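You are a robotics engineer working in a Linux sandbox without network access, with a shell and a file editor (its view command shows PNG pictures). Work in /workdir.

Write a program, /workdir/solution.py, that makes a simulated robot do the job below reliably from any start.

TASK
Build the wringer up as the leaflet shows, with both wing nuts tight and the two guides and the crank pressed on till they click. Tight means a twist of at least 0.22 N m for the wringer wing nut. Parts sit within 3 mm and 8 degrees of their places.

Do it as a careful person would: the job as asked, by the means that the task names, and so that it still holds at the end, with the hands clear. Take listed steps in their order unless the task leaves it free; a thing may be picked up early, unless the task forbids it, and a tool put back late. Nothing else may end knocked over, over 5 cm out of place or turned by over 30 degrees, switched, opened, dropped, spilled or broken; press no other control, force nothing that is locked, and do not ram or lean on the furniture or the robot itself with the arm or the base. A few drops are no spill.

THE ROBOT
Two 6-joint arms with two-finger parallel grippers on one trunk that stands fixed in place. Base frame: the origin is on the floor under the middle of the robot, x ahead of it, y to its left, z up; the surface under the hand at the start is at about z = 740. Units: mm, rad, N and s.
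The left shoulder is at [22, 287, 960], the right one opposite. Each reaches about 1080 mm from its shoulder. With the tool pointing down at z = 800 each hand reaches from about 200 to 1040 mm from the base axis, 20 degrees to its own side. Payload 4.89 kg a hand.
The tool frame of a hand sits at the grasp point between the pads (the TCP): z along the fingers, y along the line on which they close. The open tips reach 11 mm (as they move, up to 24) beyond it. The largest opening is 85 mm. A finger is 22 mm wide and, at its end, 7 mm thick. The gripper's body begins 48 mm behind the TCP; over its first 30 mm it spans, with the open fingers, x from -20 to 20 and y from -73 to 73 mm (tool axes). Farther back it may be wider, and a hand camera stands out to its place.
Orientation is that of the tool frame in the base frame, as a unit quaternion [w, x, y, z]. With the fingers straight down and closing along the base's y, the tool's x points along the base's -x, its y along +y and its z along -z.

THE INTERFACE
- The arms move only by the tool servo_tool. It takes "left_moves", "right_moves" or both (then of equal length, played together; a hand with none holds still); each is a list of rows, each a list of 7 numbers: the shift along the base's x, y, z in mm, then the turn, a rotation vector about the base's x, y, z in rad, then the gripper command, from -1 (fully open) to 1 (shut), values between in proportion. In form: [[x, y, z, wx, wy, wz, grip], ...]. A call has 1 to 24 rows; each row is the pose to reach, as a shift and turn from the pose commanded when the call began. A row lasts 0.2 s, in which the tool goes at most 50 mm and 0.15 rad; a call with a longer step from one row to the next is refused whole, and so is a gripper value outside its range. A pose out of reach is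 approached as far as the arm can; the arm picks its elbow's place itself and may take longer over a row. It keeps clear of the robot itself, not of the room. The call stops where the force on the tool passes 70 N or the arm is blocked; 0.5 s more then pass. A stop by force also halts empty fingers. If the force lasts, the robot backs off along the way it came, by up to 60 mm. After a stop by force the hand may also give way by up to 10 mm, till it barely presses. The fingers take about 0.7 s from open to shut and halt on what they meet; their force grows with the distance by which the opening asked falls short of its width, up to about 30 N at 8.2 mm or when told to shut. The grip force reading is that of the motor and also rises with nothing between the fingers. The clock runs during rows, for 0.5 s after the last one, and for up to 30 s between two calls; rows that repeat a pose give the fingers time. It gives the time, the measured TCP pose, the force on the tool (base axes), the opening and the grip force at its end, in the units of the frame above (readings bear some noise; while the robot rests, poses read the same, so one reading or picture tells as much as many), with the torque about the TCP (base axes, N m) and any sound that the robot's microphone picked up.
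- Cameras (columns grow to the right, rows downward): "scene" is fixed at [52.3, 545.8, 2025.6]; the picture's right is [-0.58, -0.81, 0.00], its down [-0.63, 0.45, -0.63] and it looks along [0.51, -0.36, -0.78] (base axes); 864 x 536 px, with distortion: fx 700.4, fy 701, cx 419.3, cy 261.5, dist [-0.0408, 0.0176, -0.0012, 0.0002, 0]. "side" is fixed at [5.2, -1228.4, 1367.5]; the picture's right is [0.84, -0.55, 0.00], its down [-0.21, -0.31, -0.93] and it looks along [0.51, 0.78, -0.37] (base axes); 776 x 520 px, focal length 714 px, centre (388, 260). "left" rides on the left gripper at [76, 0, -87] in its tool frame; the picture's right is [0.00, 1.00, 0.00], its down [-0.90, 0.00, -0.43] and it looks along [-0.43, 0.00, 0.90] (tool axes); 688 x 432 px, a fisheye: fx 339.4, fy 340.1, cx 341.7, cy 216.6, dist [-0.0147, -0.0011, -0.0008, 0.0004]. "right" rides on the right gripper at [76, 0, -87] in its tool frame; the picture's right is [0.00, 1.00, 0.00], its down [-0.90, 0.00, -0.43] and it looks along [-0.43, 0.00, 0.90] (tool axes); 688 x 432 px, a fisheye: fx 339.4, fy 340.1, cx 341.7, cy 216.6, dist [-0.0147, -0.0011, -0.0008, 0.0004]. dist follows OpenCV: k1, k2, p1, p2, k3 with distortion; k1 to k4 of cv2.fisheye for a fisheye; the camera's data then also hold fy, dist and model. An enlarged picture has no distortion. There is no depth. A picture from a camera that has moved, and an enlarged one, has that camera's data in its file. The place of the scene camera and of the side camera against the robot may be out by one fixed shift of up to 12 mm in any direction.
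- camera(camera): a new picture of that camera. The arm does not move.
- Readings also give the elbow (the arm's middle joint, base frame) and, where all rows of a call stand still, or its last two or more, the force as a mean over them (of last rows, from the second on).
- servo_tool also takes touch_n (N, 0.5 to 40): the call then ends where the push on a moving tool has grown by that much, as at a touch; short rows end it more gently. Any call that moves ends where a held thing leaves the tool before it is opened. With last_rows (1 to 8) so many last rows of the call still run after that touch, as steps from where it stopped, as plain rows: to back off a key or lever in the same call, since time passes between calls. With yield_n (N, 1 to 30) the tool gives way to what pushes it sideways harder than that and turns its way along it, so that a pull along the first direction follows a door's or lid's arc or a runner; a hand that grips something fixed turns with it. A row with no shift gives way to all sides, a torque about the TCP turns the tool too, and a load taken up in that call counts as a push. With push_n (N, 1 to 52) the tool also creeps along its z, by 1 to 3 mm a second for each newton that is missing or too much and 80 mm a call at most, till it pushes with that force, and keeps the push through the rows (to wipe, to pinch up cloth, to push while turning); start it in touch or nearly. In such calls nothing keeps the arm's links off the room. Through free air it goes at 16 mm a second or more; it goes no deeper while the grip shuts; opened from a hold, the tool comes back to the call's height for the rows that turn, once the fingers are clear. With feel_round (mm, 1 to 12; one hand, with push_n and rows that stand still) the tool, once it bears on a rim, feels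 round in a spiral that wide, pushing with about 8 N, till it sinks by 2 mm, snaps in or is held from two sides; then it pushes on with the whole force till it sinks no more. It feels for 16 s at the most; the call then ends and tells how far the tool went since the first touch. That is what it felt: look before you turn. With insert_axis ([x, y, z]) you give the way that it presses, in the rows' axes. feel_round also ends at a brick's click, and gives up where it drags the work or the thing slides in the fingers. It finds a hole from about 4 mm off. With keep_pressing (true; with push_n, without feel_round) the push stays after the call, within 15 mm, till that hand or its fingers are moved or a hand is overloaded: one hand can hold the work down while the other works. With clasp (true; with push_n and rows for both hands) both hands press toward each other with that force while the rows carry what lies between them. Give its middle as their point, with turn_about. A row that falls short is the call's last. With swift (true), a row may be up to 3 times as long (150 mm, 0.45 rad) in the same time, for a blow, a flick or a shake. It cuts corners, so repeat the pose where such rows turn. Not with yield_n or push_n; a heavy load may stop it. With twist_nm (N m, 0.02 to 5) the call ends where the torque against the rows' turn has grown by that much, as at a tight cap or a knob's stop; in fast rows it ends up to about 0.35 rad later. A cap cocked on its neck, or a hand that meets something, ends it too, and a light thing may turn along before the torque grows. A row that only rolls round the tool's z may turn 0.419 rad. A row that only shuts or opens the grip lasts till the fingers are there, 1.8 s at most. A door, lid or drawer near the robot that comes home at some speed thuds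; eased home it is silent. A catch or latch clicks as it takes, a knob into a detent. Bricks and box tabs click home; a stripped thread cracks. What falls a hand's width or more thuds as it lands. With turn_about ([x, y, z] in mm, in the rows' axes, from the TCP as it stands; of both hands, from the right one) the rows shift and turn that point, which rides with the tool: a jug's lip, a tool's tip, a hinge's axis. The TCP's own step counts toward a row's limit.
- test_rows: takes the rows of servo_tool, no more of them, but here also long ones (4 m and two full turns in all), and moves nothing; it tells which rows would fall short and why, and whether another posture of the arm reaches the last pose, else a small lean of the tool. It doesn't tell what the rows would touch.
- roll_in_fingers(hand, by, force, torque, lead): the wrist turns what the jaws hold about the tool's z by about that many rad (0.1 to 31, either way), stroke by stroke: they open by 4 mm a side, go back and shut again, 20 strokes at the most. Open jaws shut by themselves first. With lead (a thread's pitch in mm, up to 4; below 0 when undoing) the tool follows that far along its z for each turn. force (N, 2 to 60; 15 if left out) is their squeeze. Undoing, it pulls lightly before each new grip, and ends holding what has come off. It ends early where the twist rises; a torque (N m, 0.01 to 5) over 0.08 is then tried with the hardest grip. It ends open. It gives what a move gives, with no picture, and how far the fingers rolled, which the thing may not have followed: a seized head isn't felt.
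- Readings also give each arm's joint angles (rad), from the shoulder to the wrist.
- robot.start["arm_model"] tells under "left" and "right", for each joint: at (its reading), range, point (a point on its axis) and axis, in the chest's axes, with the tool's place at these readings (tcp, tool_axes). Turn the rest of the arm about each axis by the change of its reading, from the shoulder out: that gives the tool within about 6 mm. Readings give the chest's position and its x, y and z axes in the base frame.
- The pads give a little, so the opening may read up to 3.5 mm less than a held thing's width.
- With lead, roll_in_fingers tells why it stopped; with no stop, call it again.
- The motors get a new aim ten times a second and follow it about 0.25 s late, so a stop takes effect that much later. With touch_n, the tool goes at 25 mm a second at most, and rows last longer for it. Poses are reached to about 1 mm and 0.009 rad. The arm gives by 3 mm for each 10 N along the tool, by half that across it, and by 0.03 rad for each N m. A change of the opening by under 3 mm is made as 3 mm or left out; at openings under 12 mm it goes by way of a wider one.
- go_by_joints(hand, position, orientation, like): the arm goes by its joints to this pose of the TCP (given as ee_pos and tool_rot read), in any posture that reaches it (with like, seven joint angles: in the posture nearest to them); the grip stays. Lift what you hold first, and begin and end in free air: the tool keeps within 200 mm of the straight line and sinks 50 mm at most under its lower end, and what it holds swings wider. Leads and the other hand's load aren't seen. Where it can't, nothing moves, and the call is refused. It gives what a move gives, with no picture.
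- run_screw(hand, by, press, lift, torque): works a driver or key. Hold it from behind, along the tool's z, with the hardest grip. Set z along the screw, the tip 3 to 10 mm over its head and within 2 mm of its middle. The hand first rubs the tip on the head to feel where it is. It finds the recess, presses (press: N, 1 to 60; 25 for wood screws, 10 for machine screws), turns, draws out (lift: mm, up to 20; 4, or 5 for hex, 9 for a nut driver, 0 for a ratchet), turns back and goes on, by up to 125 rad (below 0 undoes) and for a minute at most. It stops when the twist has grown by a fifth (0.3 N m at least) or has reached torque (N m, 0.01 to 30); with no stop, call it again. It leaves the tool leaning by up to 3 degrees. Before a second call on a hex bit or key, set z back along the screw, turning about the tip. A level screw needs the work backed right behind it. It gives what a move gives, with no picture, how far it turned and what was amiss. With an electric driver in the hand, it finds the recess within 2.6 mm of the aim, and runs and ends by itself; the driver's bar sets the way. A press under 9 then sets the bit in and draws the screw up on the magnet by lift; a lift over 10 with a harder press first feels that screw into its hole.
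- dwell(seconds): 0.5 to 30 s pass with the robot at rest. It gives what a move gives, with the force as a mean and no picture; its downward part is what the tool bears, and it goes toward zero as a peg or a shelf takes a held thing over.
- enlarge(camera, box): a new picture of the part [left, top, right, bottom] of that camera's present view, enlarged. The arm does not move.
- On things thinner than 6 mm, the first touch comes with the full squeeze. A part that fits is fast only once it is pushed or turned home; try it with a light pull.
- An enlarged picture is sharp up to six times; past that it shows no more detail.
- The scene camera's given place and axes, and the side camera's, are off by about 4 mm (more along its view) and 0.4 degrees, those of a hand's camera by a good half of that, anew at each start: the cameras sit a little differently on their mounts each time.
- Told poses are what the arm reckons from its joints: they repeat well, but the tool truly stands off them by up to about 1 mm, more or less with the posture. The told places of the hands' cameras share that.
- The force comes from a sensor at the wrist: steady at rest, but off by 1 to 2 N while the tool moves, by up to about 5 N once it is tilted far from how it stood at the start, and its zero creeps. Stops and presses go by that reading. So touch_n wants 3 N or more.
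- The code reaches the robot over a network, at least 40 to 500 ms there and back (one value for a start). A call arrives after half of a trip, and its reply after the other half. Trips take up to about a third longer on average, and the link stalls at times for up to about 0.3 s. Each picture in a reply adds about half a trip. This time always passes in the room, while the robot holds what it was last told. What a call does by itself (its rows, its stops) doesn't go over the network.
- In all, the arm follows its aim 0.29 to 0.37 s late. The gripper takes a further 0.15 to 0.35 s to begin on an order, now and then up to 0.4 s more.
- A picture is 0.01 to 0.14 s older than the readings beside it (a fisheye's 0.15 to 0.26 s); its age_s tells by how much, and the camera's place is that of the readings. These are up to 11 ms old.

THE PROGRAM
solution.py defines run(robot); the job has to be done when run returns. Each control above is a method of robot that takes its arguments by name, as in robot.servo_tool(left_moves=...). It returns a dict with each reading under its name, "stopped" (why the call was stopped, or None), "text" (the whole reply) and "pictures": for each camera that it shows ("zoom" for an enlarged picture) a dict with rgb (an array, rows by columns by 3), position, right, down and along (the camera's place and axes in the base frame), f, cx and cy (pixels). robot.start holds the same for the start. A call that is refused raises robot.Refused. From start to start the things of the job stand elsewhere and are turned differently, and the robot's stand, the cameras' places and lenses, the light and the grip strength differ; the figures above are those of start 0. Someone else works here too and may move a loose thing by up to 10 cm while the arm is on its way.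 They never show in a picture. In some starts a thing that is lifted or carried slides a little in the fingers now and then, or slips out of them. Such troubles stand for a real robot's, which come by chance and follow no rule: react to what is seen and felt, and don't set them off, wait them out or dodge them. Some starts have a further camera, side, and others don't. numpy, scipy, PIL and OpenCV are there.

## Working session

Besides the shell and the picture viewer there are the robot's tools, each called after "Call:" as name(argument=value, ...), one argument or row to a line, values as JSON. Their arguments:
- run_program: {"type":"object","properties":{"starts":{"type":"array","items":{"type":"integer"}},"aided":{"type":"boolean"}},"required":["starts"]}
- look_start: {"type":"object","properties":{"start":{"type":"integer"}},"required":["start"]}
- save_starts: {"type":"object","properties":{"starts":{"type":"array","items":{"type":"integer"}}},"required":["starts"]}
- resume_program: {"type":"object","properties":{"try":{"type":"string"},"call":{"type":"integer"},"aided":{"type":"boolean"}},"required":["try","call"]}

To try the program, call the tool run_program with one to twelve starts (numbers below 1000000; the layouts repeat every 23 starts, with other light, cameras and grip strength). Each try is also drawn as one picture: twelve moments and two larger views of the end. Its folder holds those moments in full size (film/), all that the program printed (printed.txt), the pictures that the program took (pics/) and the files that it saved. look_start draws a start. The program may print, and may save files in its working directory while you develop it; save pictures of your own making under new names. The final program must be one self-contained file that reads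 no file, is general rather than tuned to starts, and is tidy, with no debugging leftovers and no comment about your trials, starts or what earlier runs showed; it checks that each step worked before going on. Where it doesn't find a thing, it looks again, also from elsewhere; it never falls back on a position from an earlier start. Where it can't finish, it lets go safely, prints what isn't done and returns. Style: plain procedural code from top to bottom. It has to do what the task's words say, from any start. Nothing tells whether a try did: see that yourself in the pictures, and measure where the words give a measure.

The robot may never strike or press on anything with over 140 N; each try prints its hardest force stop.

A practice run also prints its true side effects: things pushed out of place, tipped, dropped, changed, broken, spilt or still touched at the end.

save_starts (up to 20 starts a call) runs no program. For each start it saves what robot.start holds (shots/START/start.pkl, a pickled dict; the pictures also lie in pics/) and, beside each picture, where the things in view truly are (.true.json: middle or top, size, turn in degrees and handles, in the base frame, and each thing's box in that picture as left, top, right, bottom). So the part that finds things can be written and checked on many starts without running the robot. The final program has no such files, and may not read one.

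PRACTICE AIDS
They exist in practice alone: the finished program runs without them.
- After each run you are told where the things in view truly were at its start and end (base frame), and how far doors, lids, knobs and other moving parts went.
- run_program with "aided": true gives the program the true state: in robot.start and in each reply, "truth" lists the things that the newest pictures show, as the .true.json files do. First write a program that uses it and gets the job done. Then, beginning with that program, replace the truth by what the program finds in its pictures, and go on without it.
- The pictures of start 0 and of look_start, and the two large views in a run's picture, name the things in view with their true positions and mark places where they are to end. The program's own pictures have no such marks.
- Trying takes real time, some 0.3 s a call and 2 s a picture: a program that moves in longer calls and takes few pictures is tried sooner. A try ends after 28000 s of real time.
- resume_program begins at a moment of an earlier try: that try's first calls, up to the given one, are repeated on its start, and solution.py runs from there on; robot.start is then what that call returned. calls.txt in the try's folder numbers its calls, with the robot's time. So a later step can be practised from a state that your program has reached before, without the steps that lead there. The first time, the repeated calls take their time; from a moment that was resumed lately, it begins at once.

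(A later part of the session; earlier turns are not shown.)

```bash
cd /workdir/dev/src; cat 01_head.py 02_shapes.py 03_reach.py
```

```text
"""Builds the hand wringer in the order of its leaflet.

The hand cameras find every part by matching its shape to the pictures. A part is picked up,
put down and taken anew until it lies well in a hand that reaches its place, and is then
fitted by sight and by touch. Lengths are in mm; a pose is a 4 x 4 matrix.
"""
import re
from functools import lru_cache
from itertools import product
from types import SimpleNamespace as Record

import cv2
import numpy as np
from numpy.linalg import inv, norm
from scipy.spatial import ConvexHull
from scipy.spatial.transform import Rotation


# ---------------------------------------------------------------- poses

def pose(axes, origin=(0, 0, 0)):
    T = np.eye(4)
    T[:3, :3], T[:3, 3] = axes, origin
    return T


def shift(x=0, y=0, z=0):
    return pose(np.eye(3), (x, y, z))


def turn(axis, degrees):
    i, j = {"x": (1, 2), "y": (2, 0), "z": (0, 1)}[axis]
    T = np.eye(4)
    T[i, i] = T[j, j] = np.cos(np.radians(degrees))
    T[j, i] = np.sin(np.radians(degrees))
    T[i, j] = -T[j, i]
    return T


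def motion(v):
    """The pose for a shift v[:3] and a rotation vector v[3:]."""
    return pose(cv2.Rodrigues(np.array(v[3:6], float))[0], v[:3])


def nudged(T, v):
    """T shifted, and turned about its own origin, along the outer axes."""
    return pose(motion(v)[:3, :3] @ T[:3, :3], T[:3, 3] + v[:3])


def between(A, B):
    """The nudge that takes A to B."""
    return np.r_[B[:3, 3] - A[:3, 3], Rotation.from_matrix(B[:3, :3] @ A[:3, :3].T).as_rotvec()]


def remoteness(A, B):
    """How far two poses are apart, for points some 100 mm from their origins."""
    return norm(between(A, B) * (1, 1, 1, 100, 100, 100))


def apply(T, points):
    return np.asarray(points, float) @ T[:3, :3].T + T[:3, 3]


def across(v, axis):
    """The part of a vector that lies across the axis."""
    return v - axis * (v @ axis)


def unit(v):
    return v / (norm(v, axis=-1, keepdims=True) + 1e-12)


# ---------------------------------------------------------------- shapes

TABLE, GREEN, WOOD, BROWN, BLACK, BRASS, STEEL, RED, CREAM, SHINY = range(10)
SIDES = (1, -1)

# The frame's axes: origin on the table between the uprights, x away from the feed board,
# y along the rollers and away from the crank.
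BASE_TOP, SLOT_FLOOR, POST_TOP, STUD_TOP = 12, 81, 203.5, 225.5
UPRIGHT_Y, STUD_X = 119, 23
PIN_X, PIN_Y, PIN_FOOT, PIN_TOP = -56, 85, 98.7, 123
AXLE_Z, AXLE_END = 95, 160


def box(x0, x1, y0, y1, z0, z1, bevel=0):
    lo, hi = np.minimum([x0, y0, z0], [x1, y1, z1]), np.maximum([x0, y0, z0], [x1, y1, z1])
    signs = np.array(list(product(SIDES, repeat=3)))
    return np.vstack([(lo + hi) / 2 + signs * ((hi - lo) / 2 - bevel * (1 - e)) for e in np.eye(3)])


def lathe(profile, x=0, y=0):
    """A round body along z, from pairs of radius and height."""
    a = np.arange(28) * 2 * np.pi / 28
    return np.vstack([np.c_[x + r * np.cos(a), y + r * np.sin(a), z + 0 * a] for r, z in profile])


def shape(*bodies):
    """A shape of convex bodies (colour, corners), with points strewn along their edges."""
    corners = np.vstack([points for _, points in bodies])
    lo, hi = corners.min(0), corners.max(0)
    spacing = np.clip(norm(hi - lo) / 70, 1, 3)
    planes, hulls, rows = [], [], []
    for k, (colour, points) in enumerate(bodies):
        hull = ConvexHull(points)
        planes.append(np.unique(hull.equations.round(5), axis=0))
        hulls.append(points[hull.vertices])
        for i, neighbours in enumerate(hull.neighbors):
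            for j in neighbours[neighbours > i]:
                n1, n2 = hull.equations[[i, j], :3]
                if n1 @ n2 < 0.99999 and colour != SHINY:
                    a, b = points[np.intersect1d(hull.simplices[i], hull.simplices[j])]
                    count = max(1, int(norm(b - a) / spacing))
                    rows += [np.r_[a + (b - a) * (m + 0.5) / count, unit(b - a), n1, n2, colour, k]
                             for m in range(count)]
    rows = np.array(rows)
    for k, p in enumerate(planes):
        rows = rows[(rows[:, 13] == k) | ((rows[:, :3] @ p[:, :3].T + p[:, 3]).max(1) > 0.05)]
    grid = lo + (hi - lo) * np.array(list(product(np.linspace(0.05, 0.95, 10), repeat=3)))
    within = np.array([(grid @ p[:, :3].T + p[:, 3]).max(1) < -0.5 for p in planes])
    sparse = rows[np.unique(rows[:, :3] // (3 * spacing), axis=0, return_index=True)[1], :3]
    return Record(planes=planes, hulls=hulls, colours=[colour for colour, _ in bodies],
                  bounds=[(hull.min(0), hull.max(0)) for hull in hulls], balls=np.c_[sparse, np.zeros(len(sparse))],
                  corners=np.vstack(hulls), extent=(lo, hi), middle=(lo + hi) / 2, radius=norm(hi - lo) / 2,
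                  points=rows[:, :3], along=rows[:, 3:6], face1=rows[:, 6:9], face2=rows[:, 9:12],
                  colour=rows[:, 12].astype(int), inner=[grid[mask] for mask in within])


def frame_shape():
    bodies = [(GREEN, box(-74.8, 59.4, -144.5, 144.5, 0, BASE_TOP, 2.55))]
    for s in SIDES:
        y0, y1 = s * UPRIGHT_Y - 10.9, s * UPRIGHT_Y + 10.9
        foot = np.vstack([box(-47.7, 47.7, y0, y1, 11, 11), box(-31, 31, y0, y1, SLOT_FLOOR, SLOT_FLOOR)])
        bodies += [(GREEN, box(k * 15.15, k * 30.85, y0, y1, SLOT_FLOOR - 1, POST_TOP, 0.5)) for k in SIDES]
        bodies += [
            (GREEN, foot),
            (GREEN, lathe([(8, BASE_TOP), (8, PIN_FOOT)], PIN_X, s * PIN_Y)),
            (STEEL, lathe([(4, PIN_FOOT), (4, PIN_TOP - 1), (3, PIN_TOP)], PIN_X, s * PIN_Y)),
            (STEEL, lathe([(3, POST_TOP), (3, STUD_TOP - 1), (2, STUD_TOP)], -s * STUD_X, s * UPRIGHT_Y))]
    return shape(*bodies)


def flanges(colour, height):
    return [(colour, box(k * 11.8, k * 15.68, s * 14.2, s * 21.33, 0, height)) for k in SIDES for s in SIDES]


def roller_shape(colour, end):
    return shape((colour, lathe([(19, -102), (20, -101), (20, 101), (19, 102)])),
                 (STEEL, lathe([(5, -133), (6, -132), (6, -102)])),
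                 (STEEL, lathe([(6, 102), (6, end - 1), (5, end)])))


def wing(side):
    outline = [(7, 2.5), (11.6, 3.6), (16.8, 10.4), (16.8, 15.4), (13.8, 18.8), (10.6, 17.8), (6.5, 9.7)]
    return BRASS, np.array([[side * x, y, z] for x, z in outline for y in (-1.6, 1.6)])


def trough_corners():
    outline = [(89.8, 22.2), (89.1, 24.7), (87.3, 26.5), (84.8, 27.2)]
    return np.array([[k * x, s * y, z] for x, y in outline for k in SIDES for s in SIDES for z in (0, 23.8)])


SHAPES = {
    "frame": frame_shape(),
    "trough": shape((STEEL, trough_corners())),
    "axle block": shape((BROWN, box(-15.68, 15.68, -14.2, 14.2, 0, 7)), *flanges(BROWN, 57),
                        *[(BROWN, box(-15.68, 15.68, s * 7, s * 14.2, 7, 57)) for s in SIDES]),
    "cream roller": roller_shape(CREAM, AXLE_END),
    "red roller": roller_shape(RED, 133),
    "pressure block": shape((WOOD, box(-15.68, 15.68, -14.2, 14.2, 0, 29.4)), *flanges(WOOD, 29.4),
                            (SHINY, lathe([(5, 29.4), (5, 39), (3.5, 41.1)]))),
    "spring": shape((BLACK, lathe([(8.45, 0.6), (9.45, 1.8), (9.45, 30.5), (8.45, 31.7)]))),
    "yoke": shape((GREEN, box(-107.2, 107.2, -14.4, 14.4, 0, 12, 0.5)),
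                  *[(GREEN, box(s * 107.2, s * 130.9, -33.9, 33.9, 0, 12, 0.5)) for s in SIDES]),
    "wing nut": shape((BRASS, lathe([(7.8, 0), (7.3, 9.5)])), wing(1), wing(-1)),
    "wings": shape((BRASS, lathe([(11.6, 3.6), (16.8, 10.4), (16.8, 15.4), (13.8, 18.8)]))),
    "feed board": shape((WOOD, box(-103, 103, -21, 21, 0, 12, 0.5))),
    "guide": shape((BLACK, lathe([(10.8, 0), (10.8, 13.1), (8.25, 20)])),
                   (BLACK, lathe([(8.25, 20), (8.05, 25)])),
                   (BLACK, lathe([(8.05, 25), (9.45, 30), (9.75, 31.8), (8.5, 32.8)]))),
    "crank": shape((GREEN, lathe([(11.85, 0), (11.85, 24), (10.4, 26)])),
                   (GREEN, box(0, 72.2, -6.85, 6.85, 17.45, 24.8)),
                   (BROWN, lathe([(5.5, 24.8), (8.8, 32), (12.2, 68.2), (8.4, 78.9), (6.4, 79.9)], 64.9))),
    "leaflet": shape((STEEL, apply(turn("y", 30), box(0, 3, -211, 211, 0, 301)))),
    "rack": shape((WOOD, box(-61, 61, -139, 139, 0, 4)),
                  *[(WOOD, box(x - 6.6, x + 6.6, s * 107, s * 122, 4, 36)) for x in (-50.4, -23.6, 23.6, 50.4) for s in SIDES]),
    "pad": shape((BLACK, np.array([[s * x, y, z] for s in SIDES for y in (0.05, 6.7) for x, z in
                                   [(11, -38), (11, -5.3), (10.65, -3.5), (9.6, -1.95), (8.1, -0.9), (6.25, -0.55)]]))),
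    "finger": shape((BLACK, np.vstack([box(-7.5, 7.5, 7, 11.5, -30, -4), box(-9, 9, 7, 15, -50, -38)])),
                    (BLACK, np.vstack([box(-20, 20, 1, 32, -55, -40), box(-20, 20, -12, 40, -75, -75)]))),
    "palm": shape((BLACK, box(-22, 22, -40, 40, -90, -62))),
}


def thing(kind, T, views=()):
    """A thing at a pose. One that leans or lies on another keeps the pictures that show it so."""
    return Record(kind=kind, pose=T, views=list(views), fitted=False, judged=False)


def middle(item):
    return apply(item.pose, SHAPES[item.kind].middle)


def apart(kind, A, B):
    """How far the corners of a part at A lie from those at B, at the most."""
    return norm(apply(A, SHAPES[kind].corners) - apply(B, SHAPES[kind].corners), axis=1).max()


def tip(opening):
    """How far the finger tips reach beyond the TCP."""
    return np.sqrt(57.5 ** 2 - (opening / 2 - 5.7) ** 2) - 33


def finger_poses(opening):
    return [turn("z", a) @ shift(0, opening / 2, tip(opening)) for a in (0, 180)]


def rests(kind, *ways):
    """The ways in which a thing lies on the table: (pose, yaws that look different, how unlikely)."""
    form, found = SHAPES[kind], []
    for T, span, doubt in ways:
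        x, y, _ = apply(T, form.middle)
        T = shift(-x, -y, T[2, 3] - apply(T, form.corners)[:, 2].min()) @ T
        found.append((T, np.arange(-span / 2, span / 2, 4 if form.radius > 80 else 10), doubt))
    return found


UPRIGHT, ON_SIDE, HANDLE_UP = np.eye(4), turn("x", 90), turn("y", 16.1)
RESTS = {kind: rests(kind, *ways) for kind, ways in {
    "frame": [(UPRIGHT, 96, 0)],
    "leaflet": [(UPRIGHT, 96, 0)],
    "trough": [(UPRIGHT, 180, 0)],
    "axle block": [(UPRIGHT, 180, 0), (ON_SIDE, 360, 0.05), (turn("y", 90), 360, 0.05), (turn("x", 180), 180, 0.08)],
    "cream roller": [(ON_SIDE, 360, 0.01), (shift(z=6) @ ON_SIDE, 360, 0)],
    "red roller": [(ON_SIDE, 180, 0.01), (shift(z=6) @ ON_SIDE, 180, 0)],
    "pressure block": [(UPRIGHT, 180, 0), (ON_SIDE, 360, 0.05), (turn("y", 90), 360, 0.05),
                       (turn("x", 146.7), 360, 0.08), (turn("y", 136), 360, 0.08)],
    "spring": [(UPRIGHT, 1, 0), (ON_SIDE, 180, 0.05)],
    "yoke": [(UPRIGHT, 180, 0)],
    "wing nut": [(UPRIGHT, 180, 0), (ON_SIDE, 360, 0.03), *[(ON_SIDE @ turn("z", s * 19), 360, 0.06) for s in SIDES],
                 (turn("x", 121), 360, 0.06), (turn("x", 180), 180, 0.1)],
    "feed board": [(UPRIGHT, 180, 0)],
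    "guide": [(UPRIGHT, 1, 0), (turn("x", 93.5), 360, 0), (turn("x", 180), 1, 0.05)],
    "crank": [(turn("y", 1.7) @ turn("x", s * 85.7), 360, 0) for s in SIDES] + [(HANDLE_UP, 360, 0.01)],
}.items()}
ON_TABLE, LEANING = (8, 8, 0.02, 0.0003, 0.0003, 0.2), (8, 8, 3, 0.2, 0.2, 0.2)

world = Record()


# ---------------------------------------------------------------- reach and room

DOWN = turn("y", 180)
UPPER_ARM, FOREARM, WRIST_ASIDE, WRIST_AHEAD, TOOL_LENGTH = 425, 392, 134, 100, 242
STRETCH, FOREARM_RADIUS, WRIST_RADIUS = 813, 64, 42
OVER_ALL = 270


def posture(arm, T):
    """Heading, the wrist's distance and height, and the tool's pitch, sway and roll, for one pose or many."""
    x, y, z, p = np.moveaxis(T[..., :3, :], (-1, -2), (0, 1))
    wx, wy, wz = ((p - TOOL_LENGTH * z).T - arm.base).T
    heading = np.arctan2(wy, wx) + arm.side * np.arcsin(WRIST_ASIDE / np.hypot(wx, wy).clip(WRIST_ASIDE))
    c, s = np.cos(heading), np.sin(heading)
    pitch = np.arctan2(c * z[0] + s * z[1], -z[2])
    sway = np.arcsin((c * z[1] - s * z[0]).clip(-1, 1))
    roll = np.arctan2(s * x[0] - c * x[1], c * y[1] - s * y[0])
    out, up = c * wx + s * wy - WRIST_AHEAD * np.cos(pitch), wz - WRIST_AHEAD * np.sin(pitch)
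    return np.stack([np.degrees(heading), out, up, *np.degrees([pitch, sway, roll])], axis=-1)


def tool_at(arm, q):
    heading, out, up, pitch, sway, roll = q
    return (shift(*arm.base) @ turn("z", heading) @ shift(out, -arm.side * WRIST_ASIDE, up) @ turn("y", -pitch)
            @ shift(WRIST_AHEAD) @ turn("x", sway) @ shift(z=-TOOL_LENGTH) @ turn("z", roll) @ DOWN)


def strain(arm, T):
    """How awkward tool poses are for the arm; infinite where it can't take them."""
    _, out, up, pitch, sway, roll = np.moveaxis(posture(arm, T), -1, 0)
    spare = STRETCH - np.hypot(out, up)
    possible = (spare > -0.01) & (out > 220) & (abs(pitch - 8) < 62) & (abs(sway) < 56) & (abs(roll) < 168)
    cost = (1 - spare / 15).clip(0) + ((abs(roll) - 150) / 20).clip(0) + (sway / 90) ** 2 + (roll / 400) ** 2
    return np.where(possible, cost, np.inf)


def rod(a, b, radius):
    """A row of balls (x, y, z, radius) from a to b."""
    a, b = np.array([(*a, radius), (*b, radius)])
    count = int(norm(b - a) / min(max(0.8 * radius, 4), 20)) + 1
    return a + (b - a) * np.arange(count + 1)[:, None] / count


@lru_cache(maxsize=None)
def hand_balls(opening):
    w, end = opening / 2, tip(opening)
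    swing = np.radians(33) - np.arcsin((w - 5.7) / 57.5)
    inner, outer = (w + 7.5, end - 44.5), (w + 25.5, end - 51)
    knuckle = (30.6 + 31.7 * np.cos(swing), -83.6 + 31.7 * np.sin(swing))
    links = [((10.5,), (w + 0.5, end - 0.5), (w + 7, end - 0.5), 0.5),
             ((2.4, 7.3), (w + 3.75, end - 3.75), (w + 3.75, end - 36), 3.75),
             ((3,), (w + 5.5, end - 12), (w + 9, end - 36), 5),
             ((7.5,), inner, outer, 6.5), ((4.5, 13.5), inner, (13.2, -77.5), 6.5),
             ((7,), outer, knuckle, 7), ((6,), knuckle, (30.6, -83.6), 8),
             ((3, 8.5), (1, -50.5), (40, -50.5), 2.5), ((5,), (2, -58), (36, -58), 6),
             ((9,), (4, -73), (26, -77), 10), ((16,), (6, -94), (22, -94), 16)]
    quarter = np.vstack([rod((x, *a), (x, *b), radius) for xs, a, b, radius in links for x in xs])
    return np.vstack([quarter * (i, j, 1, 1) for i in SIDES for j in SIDES] + [
        rod((0, 0, -118), (0, 0, -TOOL_LENGTH - 32), 42), rod((78, 0, -102), (78, 0, -112), 20),
        rod((40, 0, -120), (70, 0, -120), 15)] + [rod((x, -20, z), (x, 20, z), 7) for x in (-37, -48) for z in (-85, -98, -111)])


def placed_balls(T, balls):
    return np.hstack([apply(T, balls[:, :3]), balls[:, 3:]])


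def arm_balls(arm, T, opening, load=None):
    """Balls that fill the forearm, the wrist, the hand and its load."""
    heading, out, up, pitch, _, _ = posture(arm, T)
    span = np.hypot(out, up)
    rise = np.arctan2(up, out) + np.arccos(min(1, (span ** 2 + UPPER_ARM ** 2 - FOREARM ** 2) / (2 * span * UPPER_ARM)))
    bend = np.array([out, -arm.side * WRIST_ASIDE, up])
    ahead = turn("y", -pitch)[:3, 0]
    elbow = (UPPER_ARM * np.cos(rise), -5 * arm.side, UPPER_ARM * np.sin(rise))
    links = np.vstack([rod(elbow, (out + 8, -5 * arm.side, up), FOREARM_RADIUS), rod((out, 0, up), bend, WRIST_RADIUS),
                       rod(bend - 25 * ahead, bend + WRIST_AHEAD * ahead, WRIST_RADIUS)])
    balls = [placed_balls(shift(*arm.base) @ turn("z", heading), links), placed_balls(T, hand_balls(round(opening)))]
    return np.vstack(balls + ([placed_balls(T @ load.grip, SHAPES[load.kind].balls)] if load else []))


def box_distance(points, lo, hi):
    distance = np.sqrt(((points - points.clip(lo[:, None], hi[:, None])) ** 2).sum(0))
    return np.where(distance > 0, distance, -np.inf)


def gaps(balls, things, enough=30):
    """The room between each ball and the nearest of the things."""
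    room = np.full(len(balls), float(enough))
    low, high = (balls[:, :3] - balls[:, 3:]).min(0), (balls[:, :3] + balls[:, 3:]).max(0)
    for item in things:
        form, centre = SHAPES[item.kind], middle(item)
        if norm(centre - centre.clip(low, high)) > form.radius + enough:
            continue
        points = item.pose[:3, :3].T @ (balls[:, :3] - item.pose[:3, 3]).T
        near = np.flatnonzero(box_distance(points, *form.extent) - balls[:, 3] < room)
        points, radii = points[:, near], balls[near, 3]
        for planes, bounds in zip(form.planes, form.bounds) if len(near) else ():
            rough = box_distance(points, *bounds) - radii
            i = np.flatnonzero(rough < room[near])
            if len(i):
                exact = (planes[:, :3] @ points[:, i] + planes[:, 3:]).max(0) - radii[i]
                room[near[i]] = np.minimum(room[near[i]], np.maximum(rough[i], exact))
    return room


def raised(arm, T, level, load=None):
    """T lifted till hand and load are that high over the table, and drawn in as far as reach and wall ask."""
    balls = arm_balls(arm, T, 20, load)
    q = posture(arm, T)
    q[2] += max(0, world.table_z + level - (balls[:, 2] - balls[:, 3]).min())
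    q[1] -= max(0, (balls[:, 0] + balls[:, 3]).max() - world.table[1, 0])
    q[1] = min(q[1], np.sqrt(STRETCH ** 2 - q[2] ** 2))
    return tool_at(arm, q)


def way_up(arm, T, level, load=None):
    """Poses from T up to that level."""
    q, top = posture(arm, T), posture(arm, raised(arm, T, level, load))
    way = [np.r_[q[0], min(q[1], np.sqrt(STRETCH ** 2 - up ** 2)), up, q[3:]] for up in np.arange(q[2] + 20, top[2] - 5, 20)]
    return [T] + [tool_at(arm, step) for step in way + [top]]


def room_along(arm, way, opening, things, load=None):
    return gaps(np.vstack([arm_balls(arm, T, opening, load) for T in way]), things).min()
```

```bash
cd /workdir/dev/src; cat 04_vision.py 05_moves.py
```

```text
# ---------------------------------------------------------------- pictures

def camera_pose(shot):
    u, _, vt = np.linalg.svd(np.c_[shot["right"], shot["down"], shot["along"]])
    return pose(u @ vt, shot["position"])


def picture(arm, shot):
    """An enlarged picture with its pose, and its colours told against those of the table."""
    told = camera_pose(shot)
    rgb = cv2.GaussianBlur(shot["rgb"][..., :3].astype(np.float32), (0, 0), 1.0)
    r, g, b = np.moveaxis(np.log(rgb + 12), 2, 0)
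    tint = np.dstack([(r + g + b) / 3, r - g - 0.45 * (g - b), g - b])
    some = tint[::4, ::4][rgb[::4, ::4].max(2) < 250]
    if arm.table_tint is None:
        yellowish = some[(some[:, 0] > 4.3) & (abs(some[:, 1]) < 0.1) & (some[:, 2] > 0.08)]
        table = np.median(yellowish if len(yellowish) else some, axis=0)
        if len(yellowish) > 0.15 * len(some):
            arm.table_tint = table
    else:
        table = arm.table_tint
    for _ in range(2):
        alike = some[(abs(some - table) < (0.6, 0.045, 0.06)).all(1)]
        if len(alike) > 0.1 * len(some):
            table = np.median(alike, axis=0)
    return Record(told=told, eye=told @ arm.camera_error, f=shot["f"],
                  centre=np.array([shot["cx"], shot["cy"]]) - 0.4, size=np.array(rgb.shape[1::-1]),
                  tint=tint - table, lab=cv2.cvtColor(rgb / 255, cv2.COLOR_RGB2Lab),
                  tool=arm.tool, opening=arm.opening)


def likeness(tint, colour):
    """How well each pixel fits the colour, from 0 to 1."""
    def over(value, limit, width):
        return np.clip((value - limit) / width + 0.5, 0, 1)

    light, red, yellow = np.moveaxis(tint, -1, 0)
    if colour == GREEN:
        return over(-red, 0.17, 0.2) * over(-yellow, -0.3, 0.1)
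    if colour == WOOD:
        return over(yellow + 0.7 * red, 0.09, 0.07) * over(-yellow, -0.38, 0.1) * over(-abs(red - 0.05), -0.09, 0.05)
    if colour == BROWN:
        return over(red - 0.2 * yellow, 0.105, 0.07) * over(-red, -0.45, 0.1) * over(-light, 0.2, 0.2)
    if colour == SHINY:
        return np.full_like(light, 0.7)
    if colour == BRASS:
        return over(yellow + 0.2 * np.maximum(light, 0), 0.28, 0.2)
    if colour == RED:
        return over(red, 0.4, 0.25)
    plain = over(-abs(red), -0.095, 0.06)
    if colour == BLACK:
        grey = over(-yellow, 0.06, 0.06) * over(-light, 0.25, 0.25)
        return plain * np.maximum(grey, over(-light, 1.0, 0.3) * over(-yellow, -0.08, 0.06))
    if colour == STEEL:
        return plain * over(-yellow, 0.08, 0.08) * over(light, -1.1, 0.3)
    if colour == CREAM:
        pale = plain * over(-yellow, -0.08, 0.06) * over(light, -1.1, 0.3)
        return pale * (0.45 + 0.55 * over(0.25 * light - yellow, 0.07, 0.06))
    return plain * over(-abs(yellow), -0.09, 0.04) * over(light, -0.9, 0.2)


def project(pic, points):
    """Pixels of points that are given in the camera's axes."""
    return points[..., :2] / np.maximum(points[..., 2:], 5) * pic.f + pic.centre


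def pixels(pic, points):
    return project(pic, apply(inv(pic.eye), points))


def on_level(pic, uv, z):
    """Where the rays of these pixels meet the level z."""
    uv = np.atleast_2d(uv)
    rays = np.c_[(uv - pic.centre) / pic.f, np.ones(len(uv))] @ pic.eye[:3, :3].T
    return pic.eye[:3, 3] + rays * (z - pic.eye[2, 3]) / np.minimum(rays[:, 2:], -1e-3)


def hand_things(tool, opening):
    return [thing("palm", tool)] + [thing(kind, tool @ T) for T in finger_poses(opening) for kind in ("pad", "finger")]


def polygons(pic, item):
    """The bodies of a thing as the picture shows them: (colour, polygon), the farthest first."""
    form, T = SHAPES[item.kind], inv(pic.eye) @ item.pose
    bodies = sorted(zip(form.colours, (apply(T, hull) for hull in form.hulls)), key=lambda b: -norm(b[1].mean(0)))
    return [(colour, cv2.convexHull(project(pic, points).astype(np.float32))[:, 0])
            for colour, points in bodies if points[:, 2].max() > 5]


def fill(image, polygon, value):
    cv2.fillConvexPoly(image, np.round(polygon * 16).astype(np.int32), int(value), cv2.LINE_8, 4)


def covered(pic, items, grow=0):
    """The mask of the pixels that these things cover."""
    mask = np.zeros(pic.size[::-1], np.uint8)
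    for item in items:
        for _, polygon in polygons(pic, item):
            fill(mask, polygon, 1)
    return cv2.dilate(mask, np.ones((2 * grow + 1,) * 2)) > 0


def hidden(points, eye, form):
    """Which of the points the shape hides from the eye, all in the shape's axes."""
    rays = unit(eye - points)
    out = np.zeros(len(points), bool)
    near = np.flatnonzero(norm(np.cross(form.middle - points, rays), axis=1) < form.radius)
    for planes in form.planes if len(near) else ():
        slope = rays[near] @ planes[:, :3].T + 1e-9
        t = -(points[near] @ planes[:, :3].T + planes[:, 3] + 0.05) / slope
        leave = np.minimum(np.where(slope > 0, t, 1e9).min(1), norm(eye - points[near], axis=1))
        out[near] |= leave > np.where(slope < 0, t, 0).max(1).clip(0)
    return out


def in_view(pic, points, things):
    """Which of the points lie in the picture with none of the things before them."""
    seen = apply(inv(pic.eye), points)
    uv = project(pic, seen)
    free = (uv > 4).all(1) & (uv < pic.size - 5).all(1) & (seen[:, 2] > 20)
    for item in things:
        M = inv(item.pose)
        free[free] = ~hidden(apply(M, points[free]), apply(M, pic.eye[:3, 3]), SHAPES[item.kind])
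    return free


def outline(pic, kind, T, others):
    """The visible outline of a shape at T in the camera's axes: points, pixels, outward normals, colours."""
    form = SHAPES[kind]
    sight = inv(T)[:3, 3] - form.points
    i = np.flatnonzero((sight * form.face1).sum(1) * (sight * form.face2).sum(1) < 0)
    i = i[in_view(pic, apply(pic.eye @ T, form.points[i]), [thing(kind, pic.eye @ T)] + others)]
    points = form.points[i]
    uv = project(pic, apply(T, points))
    normal = unit(project(pic, apply(T, points + 0.1 * form.along[i])) - uv)[:, ::-1] * (1, -1)
    outward = project(pic, apply(T, points + 0.1 * (form.face1[i] + form.face2[i]))) - uv
    return points, uv, normal * np.sign((normal * outward).sum(1))[:, None], form.colour[i]


def find_edges(pic, uv, normal, colours, reach):
    """How far along each normal the body's colour ends, and how clear that edge is."""
    gap = int(np.clip(reach.mean(), 5, 8))
    steps = np.arange(-np.ceil(reach.max()) - gap / 2, np.ceil(reach.max()) + gap / 2 + 0.1, 0.5)
    tint = lab = 0
    for aside in (-1.5, 0, 1.5):
        at = (uv + aside * normal[:, ::-1] * (1, -1))[:, None] + steps[:, None] * normal[:, None]
        at = at.astype(np.float32)
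        tint = tint + cv2.remap(pic.tint, at, None, cv2.INTER_LINEAR, borderMode=cv2.BORDER_REPLICATE) / 3
        lab = lab + cv2.remap(pic.lab, at, None, cv2.INTER_LINEAR, borderMode=cv2.BORDER_REPLICATE) / 3
    like = np.zeros(tint.shape[:2])
    for colour in set(colours):
        like[colours == colour] = likeness(tint[colours == colour], colour)
    slope = norm((lab[:, gap + 2:2 - gap] - lab[:, gap - 2:-gap - 2]) * (0.5, 1, 1), axis=2)
    inner, outer = like[:, :-2 * gap], like[:, 2 * gap:]
    merit = np.sqrt(slope) * np.maximum(inner - outer, 0.5 * np.minimum(inner, 0.5) * (colours == CREAM)[:, None])
    steps = steps[gap:-gap]
    peak = (slope >= np.roll(slope, 1, 1)) & (slope > np.roll(slope, -1, 1))
    peak[:, [0, -1]] = False
    best = (merit * peak * np.exp(-(steps / reach[:, None]) ** 2)).argmax(1).clip(1, len(steps) - 2)
    row = np.arange(len(uv))
    a, b, c = (slope[row, best + k] for k in (-1, 0, 1))
    offset = steps[best] + 0.25 * ((a - c) / (a + c - 2 * b - 1e-6)).clip(-1, 1)
    return offset, ((merit * peak)[row, best] / 0.7 - 0.2).clip(0, 1)


def adjust(sightings, spread, reaches, start=None):
    """Fits unknowns of the given spread so that outlines fall on the pictures' edges.

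    A sighting is (picture, kind, function from the unknowns to the pose in the camera's axes,
    things that may hide it). Gives the unknowns and the share of the outlines that agrees.
    """
    spread = np.array(spread, float)
    x = np.zeros(len(spread)) if start is None else start.copy()
    agree = [0]
    for reach in reaches:
        normal_matrix, pull, agree = np.eye(len(x)), -x / spread, []
        for pic, kind, placed, others in sightings:
            T = placed(x)
            points, uv, normal, colours = outline(pic, kind, T, others)
            if len(points) < 5:
                continue
            scale = pic.f / apply(T, points)[:, 2]
            span = np.minimum(reach * scale + 2, 60)
            offset, weight = find_edges(pic, uv, normal, colours, span)
            agree += list((weight > 0.2) & (abs(offset) < 1 + 0.5 * scale))
            weight = weight / (1 + (offset / (0.5 * span)) ** 2) / (1.5 + 0.3 * scale)
            J = np.array([((project(pic, apply(placed(x + 1e-3 * step), points)) - uv) * normal).sum(1) * 1e3
                          for step in np.diag(spread)]) * weight
            normal_matrix += J @ J.T
            pull = pull + J @ (offset * weight)
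        x += spread * np.linalg.solve(normal_matrix, pull)
    return x, sum(agree) / max(len(agree), 20)


def refine(pics, item, others, spread, reaches=(4, 3, 2, 1.2, 0.7, 0.5), axes=np.eye(4)):
    """The pose near the thing's that fits the pictures best. The spread is along the given axes."""
    about = pose(axes[:3, :3], middle(item))
    rest = inv(about) @ item.pose
    sightings = [(pic, item.kind, lambda x, M=inv(pic.eye) @ about: M @ motion(x) @ rest,
                  others + hand_things(pic.tool, pic.opening)) for pic in pics]
    x, agree = adjust(sightings, spread, reaches)
    return about @ motion(x) @ rest, agree


def blind_mask(pic, others):
    return covered(pic, others + hand_things(pic.tool, pic.opening), 2)


def colour_match(pic, item, others):
    """The share of the thing that is in plain view, and the share of that which has its colours."""
    form, likes = SHAPES[item.kind], []
    for colour, points in zip(form.colours, form.inner):
        points = apply(item.pose, points)
        u, v = pixels(pic, points[in_view(pic, points, others + hand_things(pic.tool, pic.opening))]).astype(int).T
        likes += list(likeness(pic.tint[v, u], colour))
    return len(likes) / sum(map(len, form.inner)), sum(likes) / max(len(likes), 1)


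def match_poses(pic, kind, guesses, reach, blind):
    """Slides each guess over the picture by up to reach mm. Gives (score, pose), the best first."""
    form = SHAPES[kind]
    centre = apply(guesses[0], form.middle)
    cell = np.clip(form.radius / 24, 1, max(2.5, form.radius / 60))
    zoom = min(1, apply(inv(pic.eye), centre)[2] / pic.f / cell)
    slack = int(reach / cell) + 2
    drawn = [[(c, (p + 0.5) * zoom - 0.5) for c, p in polygons(pic, thing(kind, T))] for T in guesses]
    every = np.vstack([p for bodies in drawn for _, p in bodies]).clip(-pic.size * zoom, 2 * pic.size * zoom)
    low = np.floor(every.min(0)) - 5
    size = (every.max(0) + 6 - low).astype(int)
    crop = np.c_[np.eye(2), slack - low]

    def shrunk(image):
        small = cv2.resize(image.astype(np.float32), None, fx=zoom, fy=zoom, interpolation=cv2.INTER_AREA)
        return cv2.warpAffine(small, crop, tuple(size + 2 * slack), flags=cv2.INTER_NEAREST)

    free = shrunk(~blind)
    like = {colour: shrunk(likeness(pic.tint, colour) * ~blind) for colour in set(form.colours)}
    found = []
    for T, bodies in zip(guesses, drawn):
        labels = np.zeros(size[::-1], np.uint8)
        for colour, polygon in bodies:
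            fill(labels, polygon - low, colour)
        inside = (labels > 0).astype(np.float32)
        score = -0.7 * cv2.matchTemplate(free, inside, cv2.TM_CCORR)
        for colour in like:
            body = (labels == colour).astype(np.float32)
            rim = cv2.dilate(body, np.ones((7, 7))) * (1 - inside)
            score += cv2.matchTemplate(like[colour], 1.7 * body - 0.7 * rim, cv2.TM_CCORR)
        _, top, _, at = cv2.minMaxLoc(score)
        old = apply(T, form.middle)
        new = on_level(pic, pixels(pic, old) + (np.array(at) - slack) / zoom, old[2])[0]
        found.append((top / max(inside.sum(), 1), shift(*(new - old)) @ T))
    return sorted(found, key=lambda entry: -entry[0])


def propped(pic, item, others):
    """The thing's pose, moved along the line of sight till it just bears on the table or on other things."""
    back = unit(pic.eye[:3, 3] - middle(item))
    for distance in range(-12, 60):
        T = shift(*back * distance) @ item.pose
        balls = placed_balls(T, SHAPES[item.kind].balls)
        if balls[:, 2].min() > world.table_z - 0.5 and gaps(balls, others, 1).min() > -1.5:
            return T
    return item.pose


def rated(pic, kind, T, others, leaning=False):
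    """Fits a guess to the picture. Gives a score from 0 to 1, and the thing."""
    form = SHAPES[kind]
    wide = max(3, form.radius / 12)
    reaches = (wide, wide, wide / 2, 1.5, 1, 0.6)
    for _ in range(2 if leaning else 0):
        T, _ = refine([pic], thing(kind, propped(pic, thing(kind, T), others)), others, LEANING, reaches)
        T = propped(pic, thing(kind, T), others)
    T, agree = refine([pic], thing(kind, T), others, ON_TABLE, reaches)
    share, match = colour_match(pic, thing(kind, T), others)
    overlap = np.mean(gaps(placed_balls(T, form.balls), others, 1) < -1)
    return (agree + match) / 2 * min(1, share / 0.7) - min(0.25, 2 * overlap), thing(kind, T, [pic] * leaning)


def best_of(*entries):
    return max(entries, key=lambda entry: entry[0], default=(0, None))


def recognise(pic, kinds, uv, reach, others):
    """The thing of one of these kinds that lies near the pixel, with its score."""
    blind = blind_mask(pic, [other for other in others if other.kind not in ("rack", "frame")])
    results = []
    for kind in kinds:
        form, found = SHAPES[kind], []
        for rest, yaws, doubt in RESTS[kind]:
            height = world.table_z + apply(rest, form.middle)[2]
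            x, y, _ = on_level(pic, uv, height)[0]
            guesses = [shift(x, y, world.table_z) @ turn("z", yaw) @ rest for yaw in yaws]
            found += [(score - doubt, doubt, T) for score, T in match_poses(pic, kind, guesses, reach, blind)[:3]]
        found.sort(key=lambda entry: -entry[0])
        for score, doubt, T in found[:8]:
            if score > max(0.15, found[0][0] - 0.2):
                T = match_poses(pic, kind, [T], reach / 2, blind)[0][1]
                score, item = rated(pic, kind, T, others)
                results.append((score - doubt, item))
    results.sort(key=lambda entry: -entry[0])
    if world.surveyed and best_of(*results)[0] < 0.75:
        for _, item in results[:5]:
            score, item = rated(pic, item.kind, item.pose, others, True)
            results.append((score - 0.15, item))
    return best_of(*results)


def long_end_right(pic, roller):
    """Whether the picture shows the cream roller's long axle at the end where its pose has it."""
    votes = 0
    for side in SIDES:
        line = apply(roller.pose, [(0, 0, side * z) for z in range(AXLE_END - 21, AXLE_END - 4)])
        aside = unit(np.cross(roller.pose[:3, 2], line[0] - pic.eye[:3, 3]))
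        strip = line[:, None] + np.linspace(-8, 8, 17)[:, None] * aside
        if in_view(pic, strip.reshape(-1, 3), hand_things(pic.tool, pic.opening) + [world.frame]).all():
            bands = np.median(cv2.remap(pic.tint, pixels(pic, strip).astype(np.float32), None, cv2.INTER_LINEAR), axis=0)
            votes += side * (norm(np.diff(bands, axis=0), axis=1).sum() - 0.8)
    return votes >= 0


def over_table(points):
    return ((points[..., :2] > world.table[0] + 6) & (points[..., :2] < world.table[1] - 6)).all(-1)


def patches(pic, colour, known, least):
    """Areas and middle pixels of the patches of a colour on the table that no known thing explains."""
    rows, columns = np.indices(known[::4, ::4].shape) * 4
    inside = over_table(on_level(pic, np.c_[columns.ravel(), rows.ravel()], world.table_z)).reshape(rows.shape)
    table = cv2.resize(inside.astype(np.uint8), tuple(pic.size), interpolation=cv2.INTER_NEAREST)
    mask = table & (likeness(pic.tint, colour) > 0.5) & ~known
    mask = cv2.morphologyEx(cv2.morphologyEx(mask, cv2.MORPH_OPEN, np.ones((3, 3))), cv2.MORPH_CLOSE, np.ones((5, 5)))
    found = []
    for left, top, width, height, area in cv2.connectedComponentsWithStats(mask)[2][1:]:
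        uv = np.array([left + width / 2, top + height / 2])
        scale = pic.f / apply(inv(pic.eye), on_level(pic, uv, world.table_z))[0, 2]
        if area / scale ** 2 > least:
            found.append((area / scale ** 2, uv))
    return sorted(found, key=lambda entry: -entry[0])




# ---------------------------------------------------------------- moves

class Setback(Exception):
    """A step did not work out; the part has to be looked for and tried anew."""


def note(reply):
    """Takes over the readings of a reply."""
    for arm in world.arms:
        if arm.name + "_ee_pos" in reply:
            w, x, y, z = reply[arm.name + "_tool_rot"]
            arm.tool = pose(Rotation.from_quat([x, y, z, w]).as_matrix(), reply[arm.name + "_ee_pos"])
            arm.opening = reply[arm.name + "_opening"]
            arm.force = np.array(reply[arm.name + "_ft_force"])
            arm.torque = np.array(reply[arm.name + "_ft_torque"])
    for sound in re.findall(r"snap|click|pop", "".join(re.findall(r"heard:.*", reply["text"]))):
        world.clicked = sound != "pop"
    return reply


def play(arm, poses, bearing=False, **options):
    """Plays poses as rows, and keeps track of the pose that is commanded.

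    The tool only stands near that pose, and is held off it while it bears on something.
    """
    rows = [[*map(float, between(arm.aim, T)), arm.jaws] for T in poses]
    reply = note(world.robot.servo_tool(**{arm.name + "_moves": rows}, **options))
    if "row's line" in (reply["stopped"] or ""):
        passed = [nudged(A, between(A, B) * share) for A, B in zip([arm.aim] + poses, poses)
                  for share in np.linspace(0, 1, 200 // len(poses))]
        arm.aim = min(passed, key=lambda T: remoteness(T, arm.tool))
    elif reply["stopped"] or "push_n" in options:
        arm.aim = arm.tool
    else:
        trust = 0 if bearing else 0.15 if remoteness(poses[-1], arm.tool) < 2.2 else 1
        arm.aim = nudged(poses[-1], trust * between(poses[-1], arm.tool))
    if arm.load and (arm.opening < max(2, arm.load.width - 7) or "left the tool" in reply["text"]):
        kind, arm.load, world.last_seen = arm.load.kind, None, arm.tool[:3, 3]
        raise Setback(f"the {kind} slipped out of the fingers")
    return reply


def follow(arm, way, pace=1.0, **options):
    """Moves the tool through these poses till something stops it. Gives the last reply."""
    steps = [arm.aim]
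    for T in way:
        last, gap = steps[-1], between(steps[-1], T)
        count = int(max(norm(gap[:3]) / 46, norm(gap[3:]) / 0.135) / pace) + 1
        steps += [nudged(last, gap * (k + 1) / count) for k in range(count)]
    reply = play(arm, steps[1:23], **options)
    if "left the tool" in reply["text"]:
        return follow(arm, steps[np.argmin([remoteness(T, arm.tool) for T in steps[:23]]):], pace, **options)
    return follow(arm, steps[23:], pace, **options) if steps[23:] and not reply["stopped"] else reply


def set_jaws(arm, opening):
    arm.jaws = float(np.clip(1 - opening / 42.5, -1, 1))
    return play(arm, [arm.aim], True)


def rise(arm, level, pace=0.5):
    return follow(arm, way_up(arm, arm.tool, level, arm.load)[1:], pace)


def route(arm, goal):
    """The lowest way to the goal that keeps clear of all that is known."""
    for level in (20, 70, 150, OVER_ALL) if world.surveyed else (OVER_ALL,):
        up, down = (way_up(arm, T, level, arm.load) for T in (arm.tool, goal))
        a, b = posture(arm, up[-1]), posture(arm, down[-1])
        count = int(norm((b - a) / (2.5, 40, 40, 7, 7, 7))) + 2
        over = [raised(arm, tool_at(arm, q), level, arm.load) for q in np.linspace(a, b, count)]
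        if room_along(arm, over, arm.opening if arm.load else 70, world.things, arm.load) > 25:
            break
    return up[1:-1] + over + down[-2::-1]


def travel(arm, goal, opening=None):
    """Goes to the goal through free air, with the other arm out of the way, and sets the jaws up there."""
    for other in world.arms:
        if other is not arm:
            park(other)
    arm.parked = False
    way = route(arm, goal)
    if opening is not None and abs(opening - arm.opening) > 1.5:
        top = int(np.argmax([T[2, 3] for T in way])) + 1
        follow(arm, way[:top])
        set_jaws(arm, opening)
        way = way[top - 1:]
    if stopped := follow(arm, way, 0.7 if arm.load else 1)["stopped"]:
        raise Setback(stopped)


def park(arm):
    if not arm.parked:
        follow(arm, route(arm, tool_at(arm, (arm.side * 45, 350, 420, 0, 0, 0))))
        arm.parked = True
```

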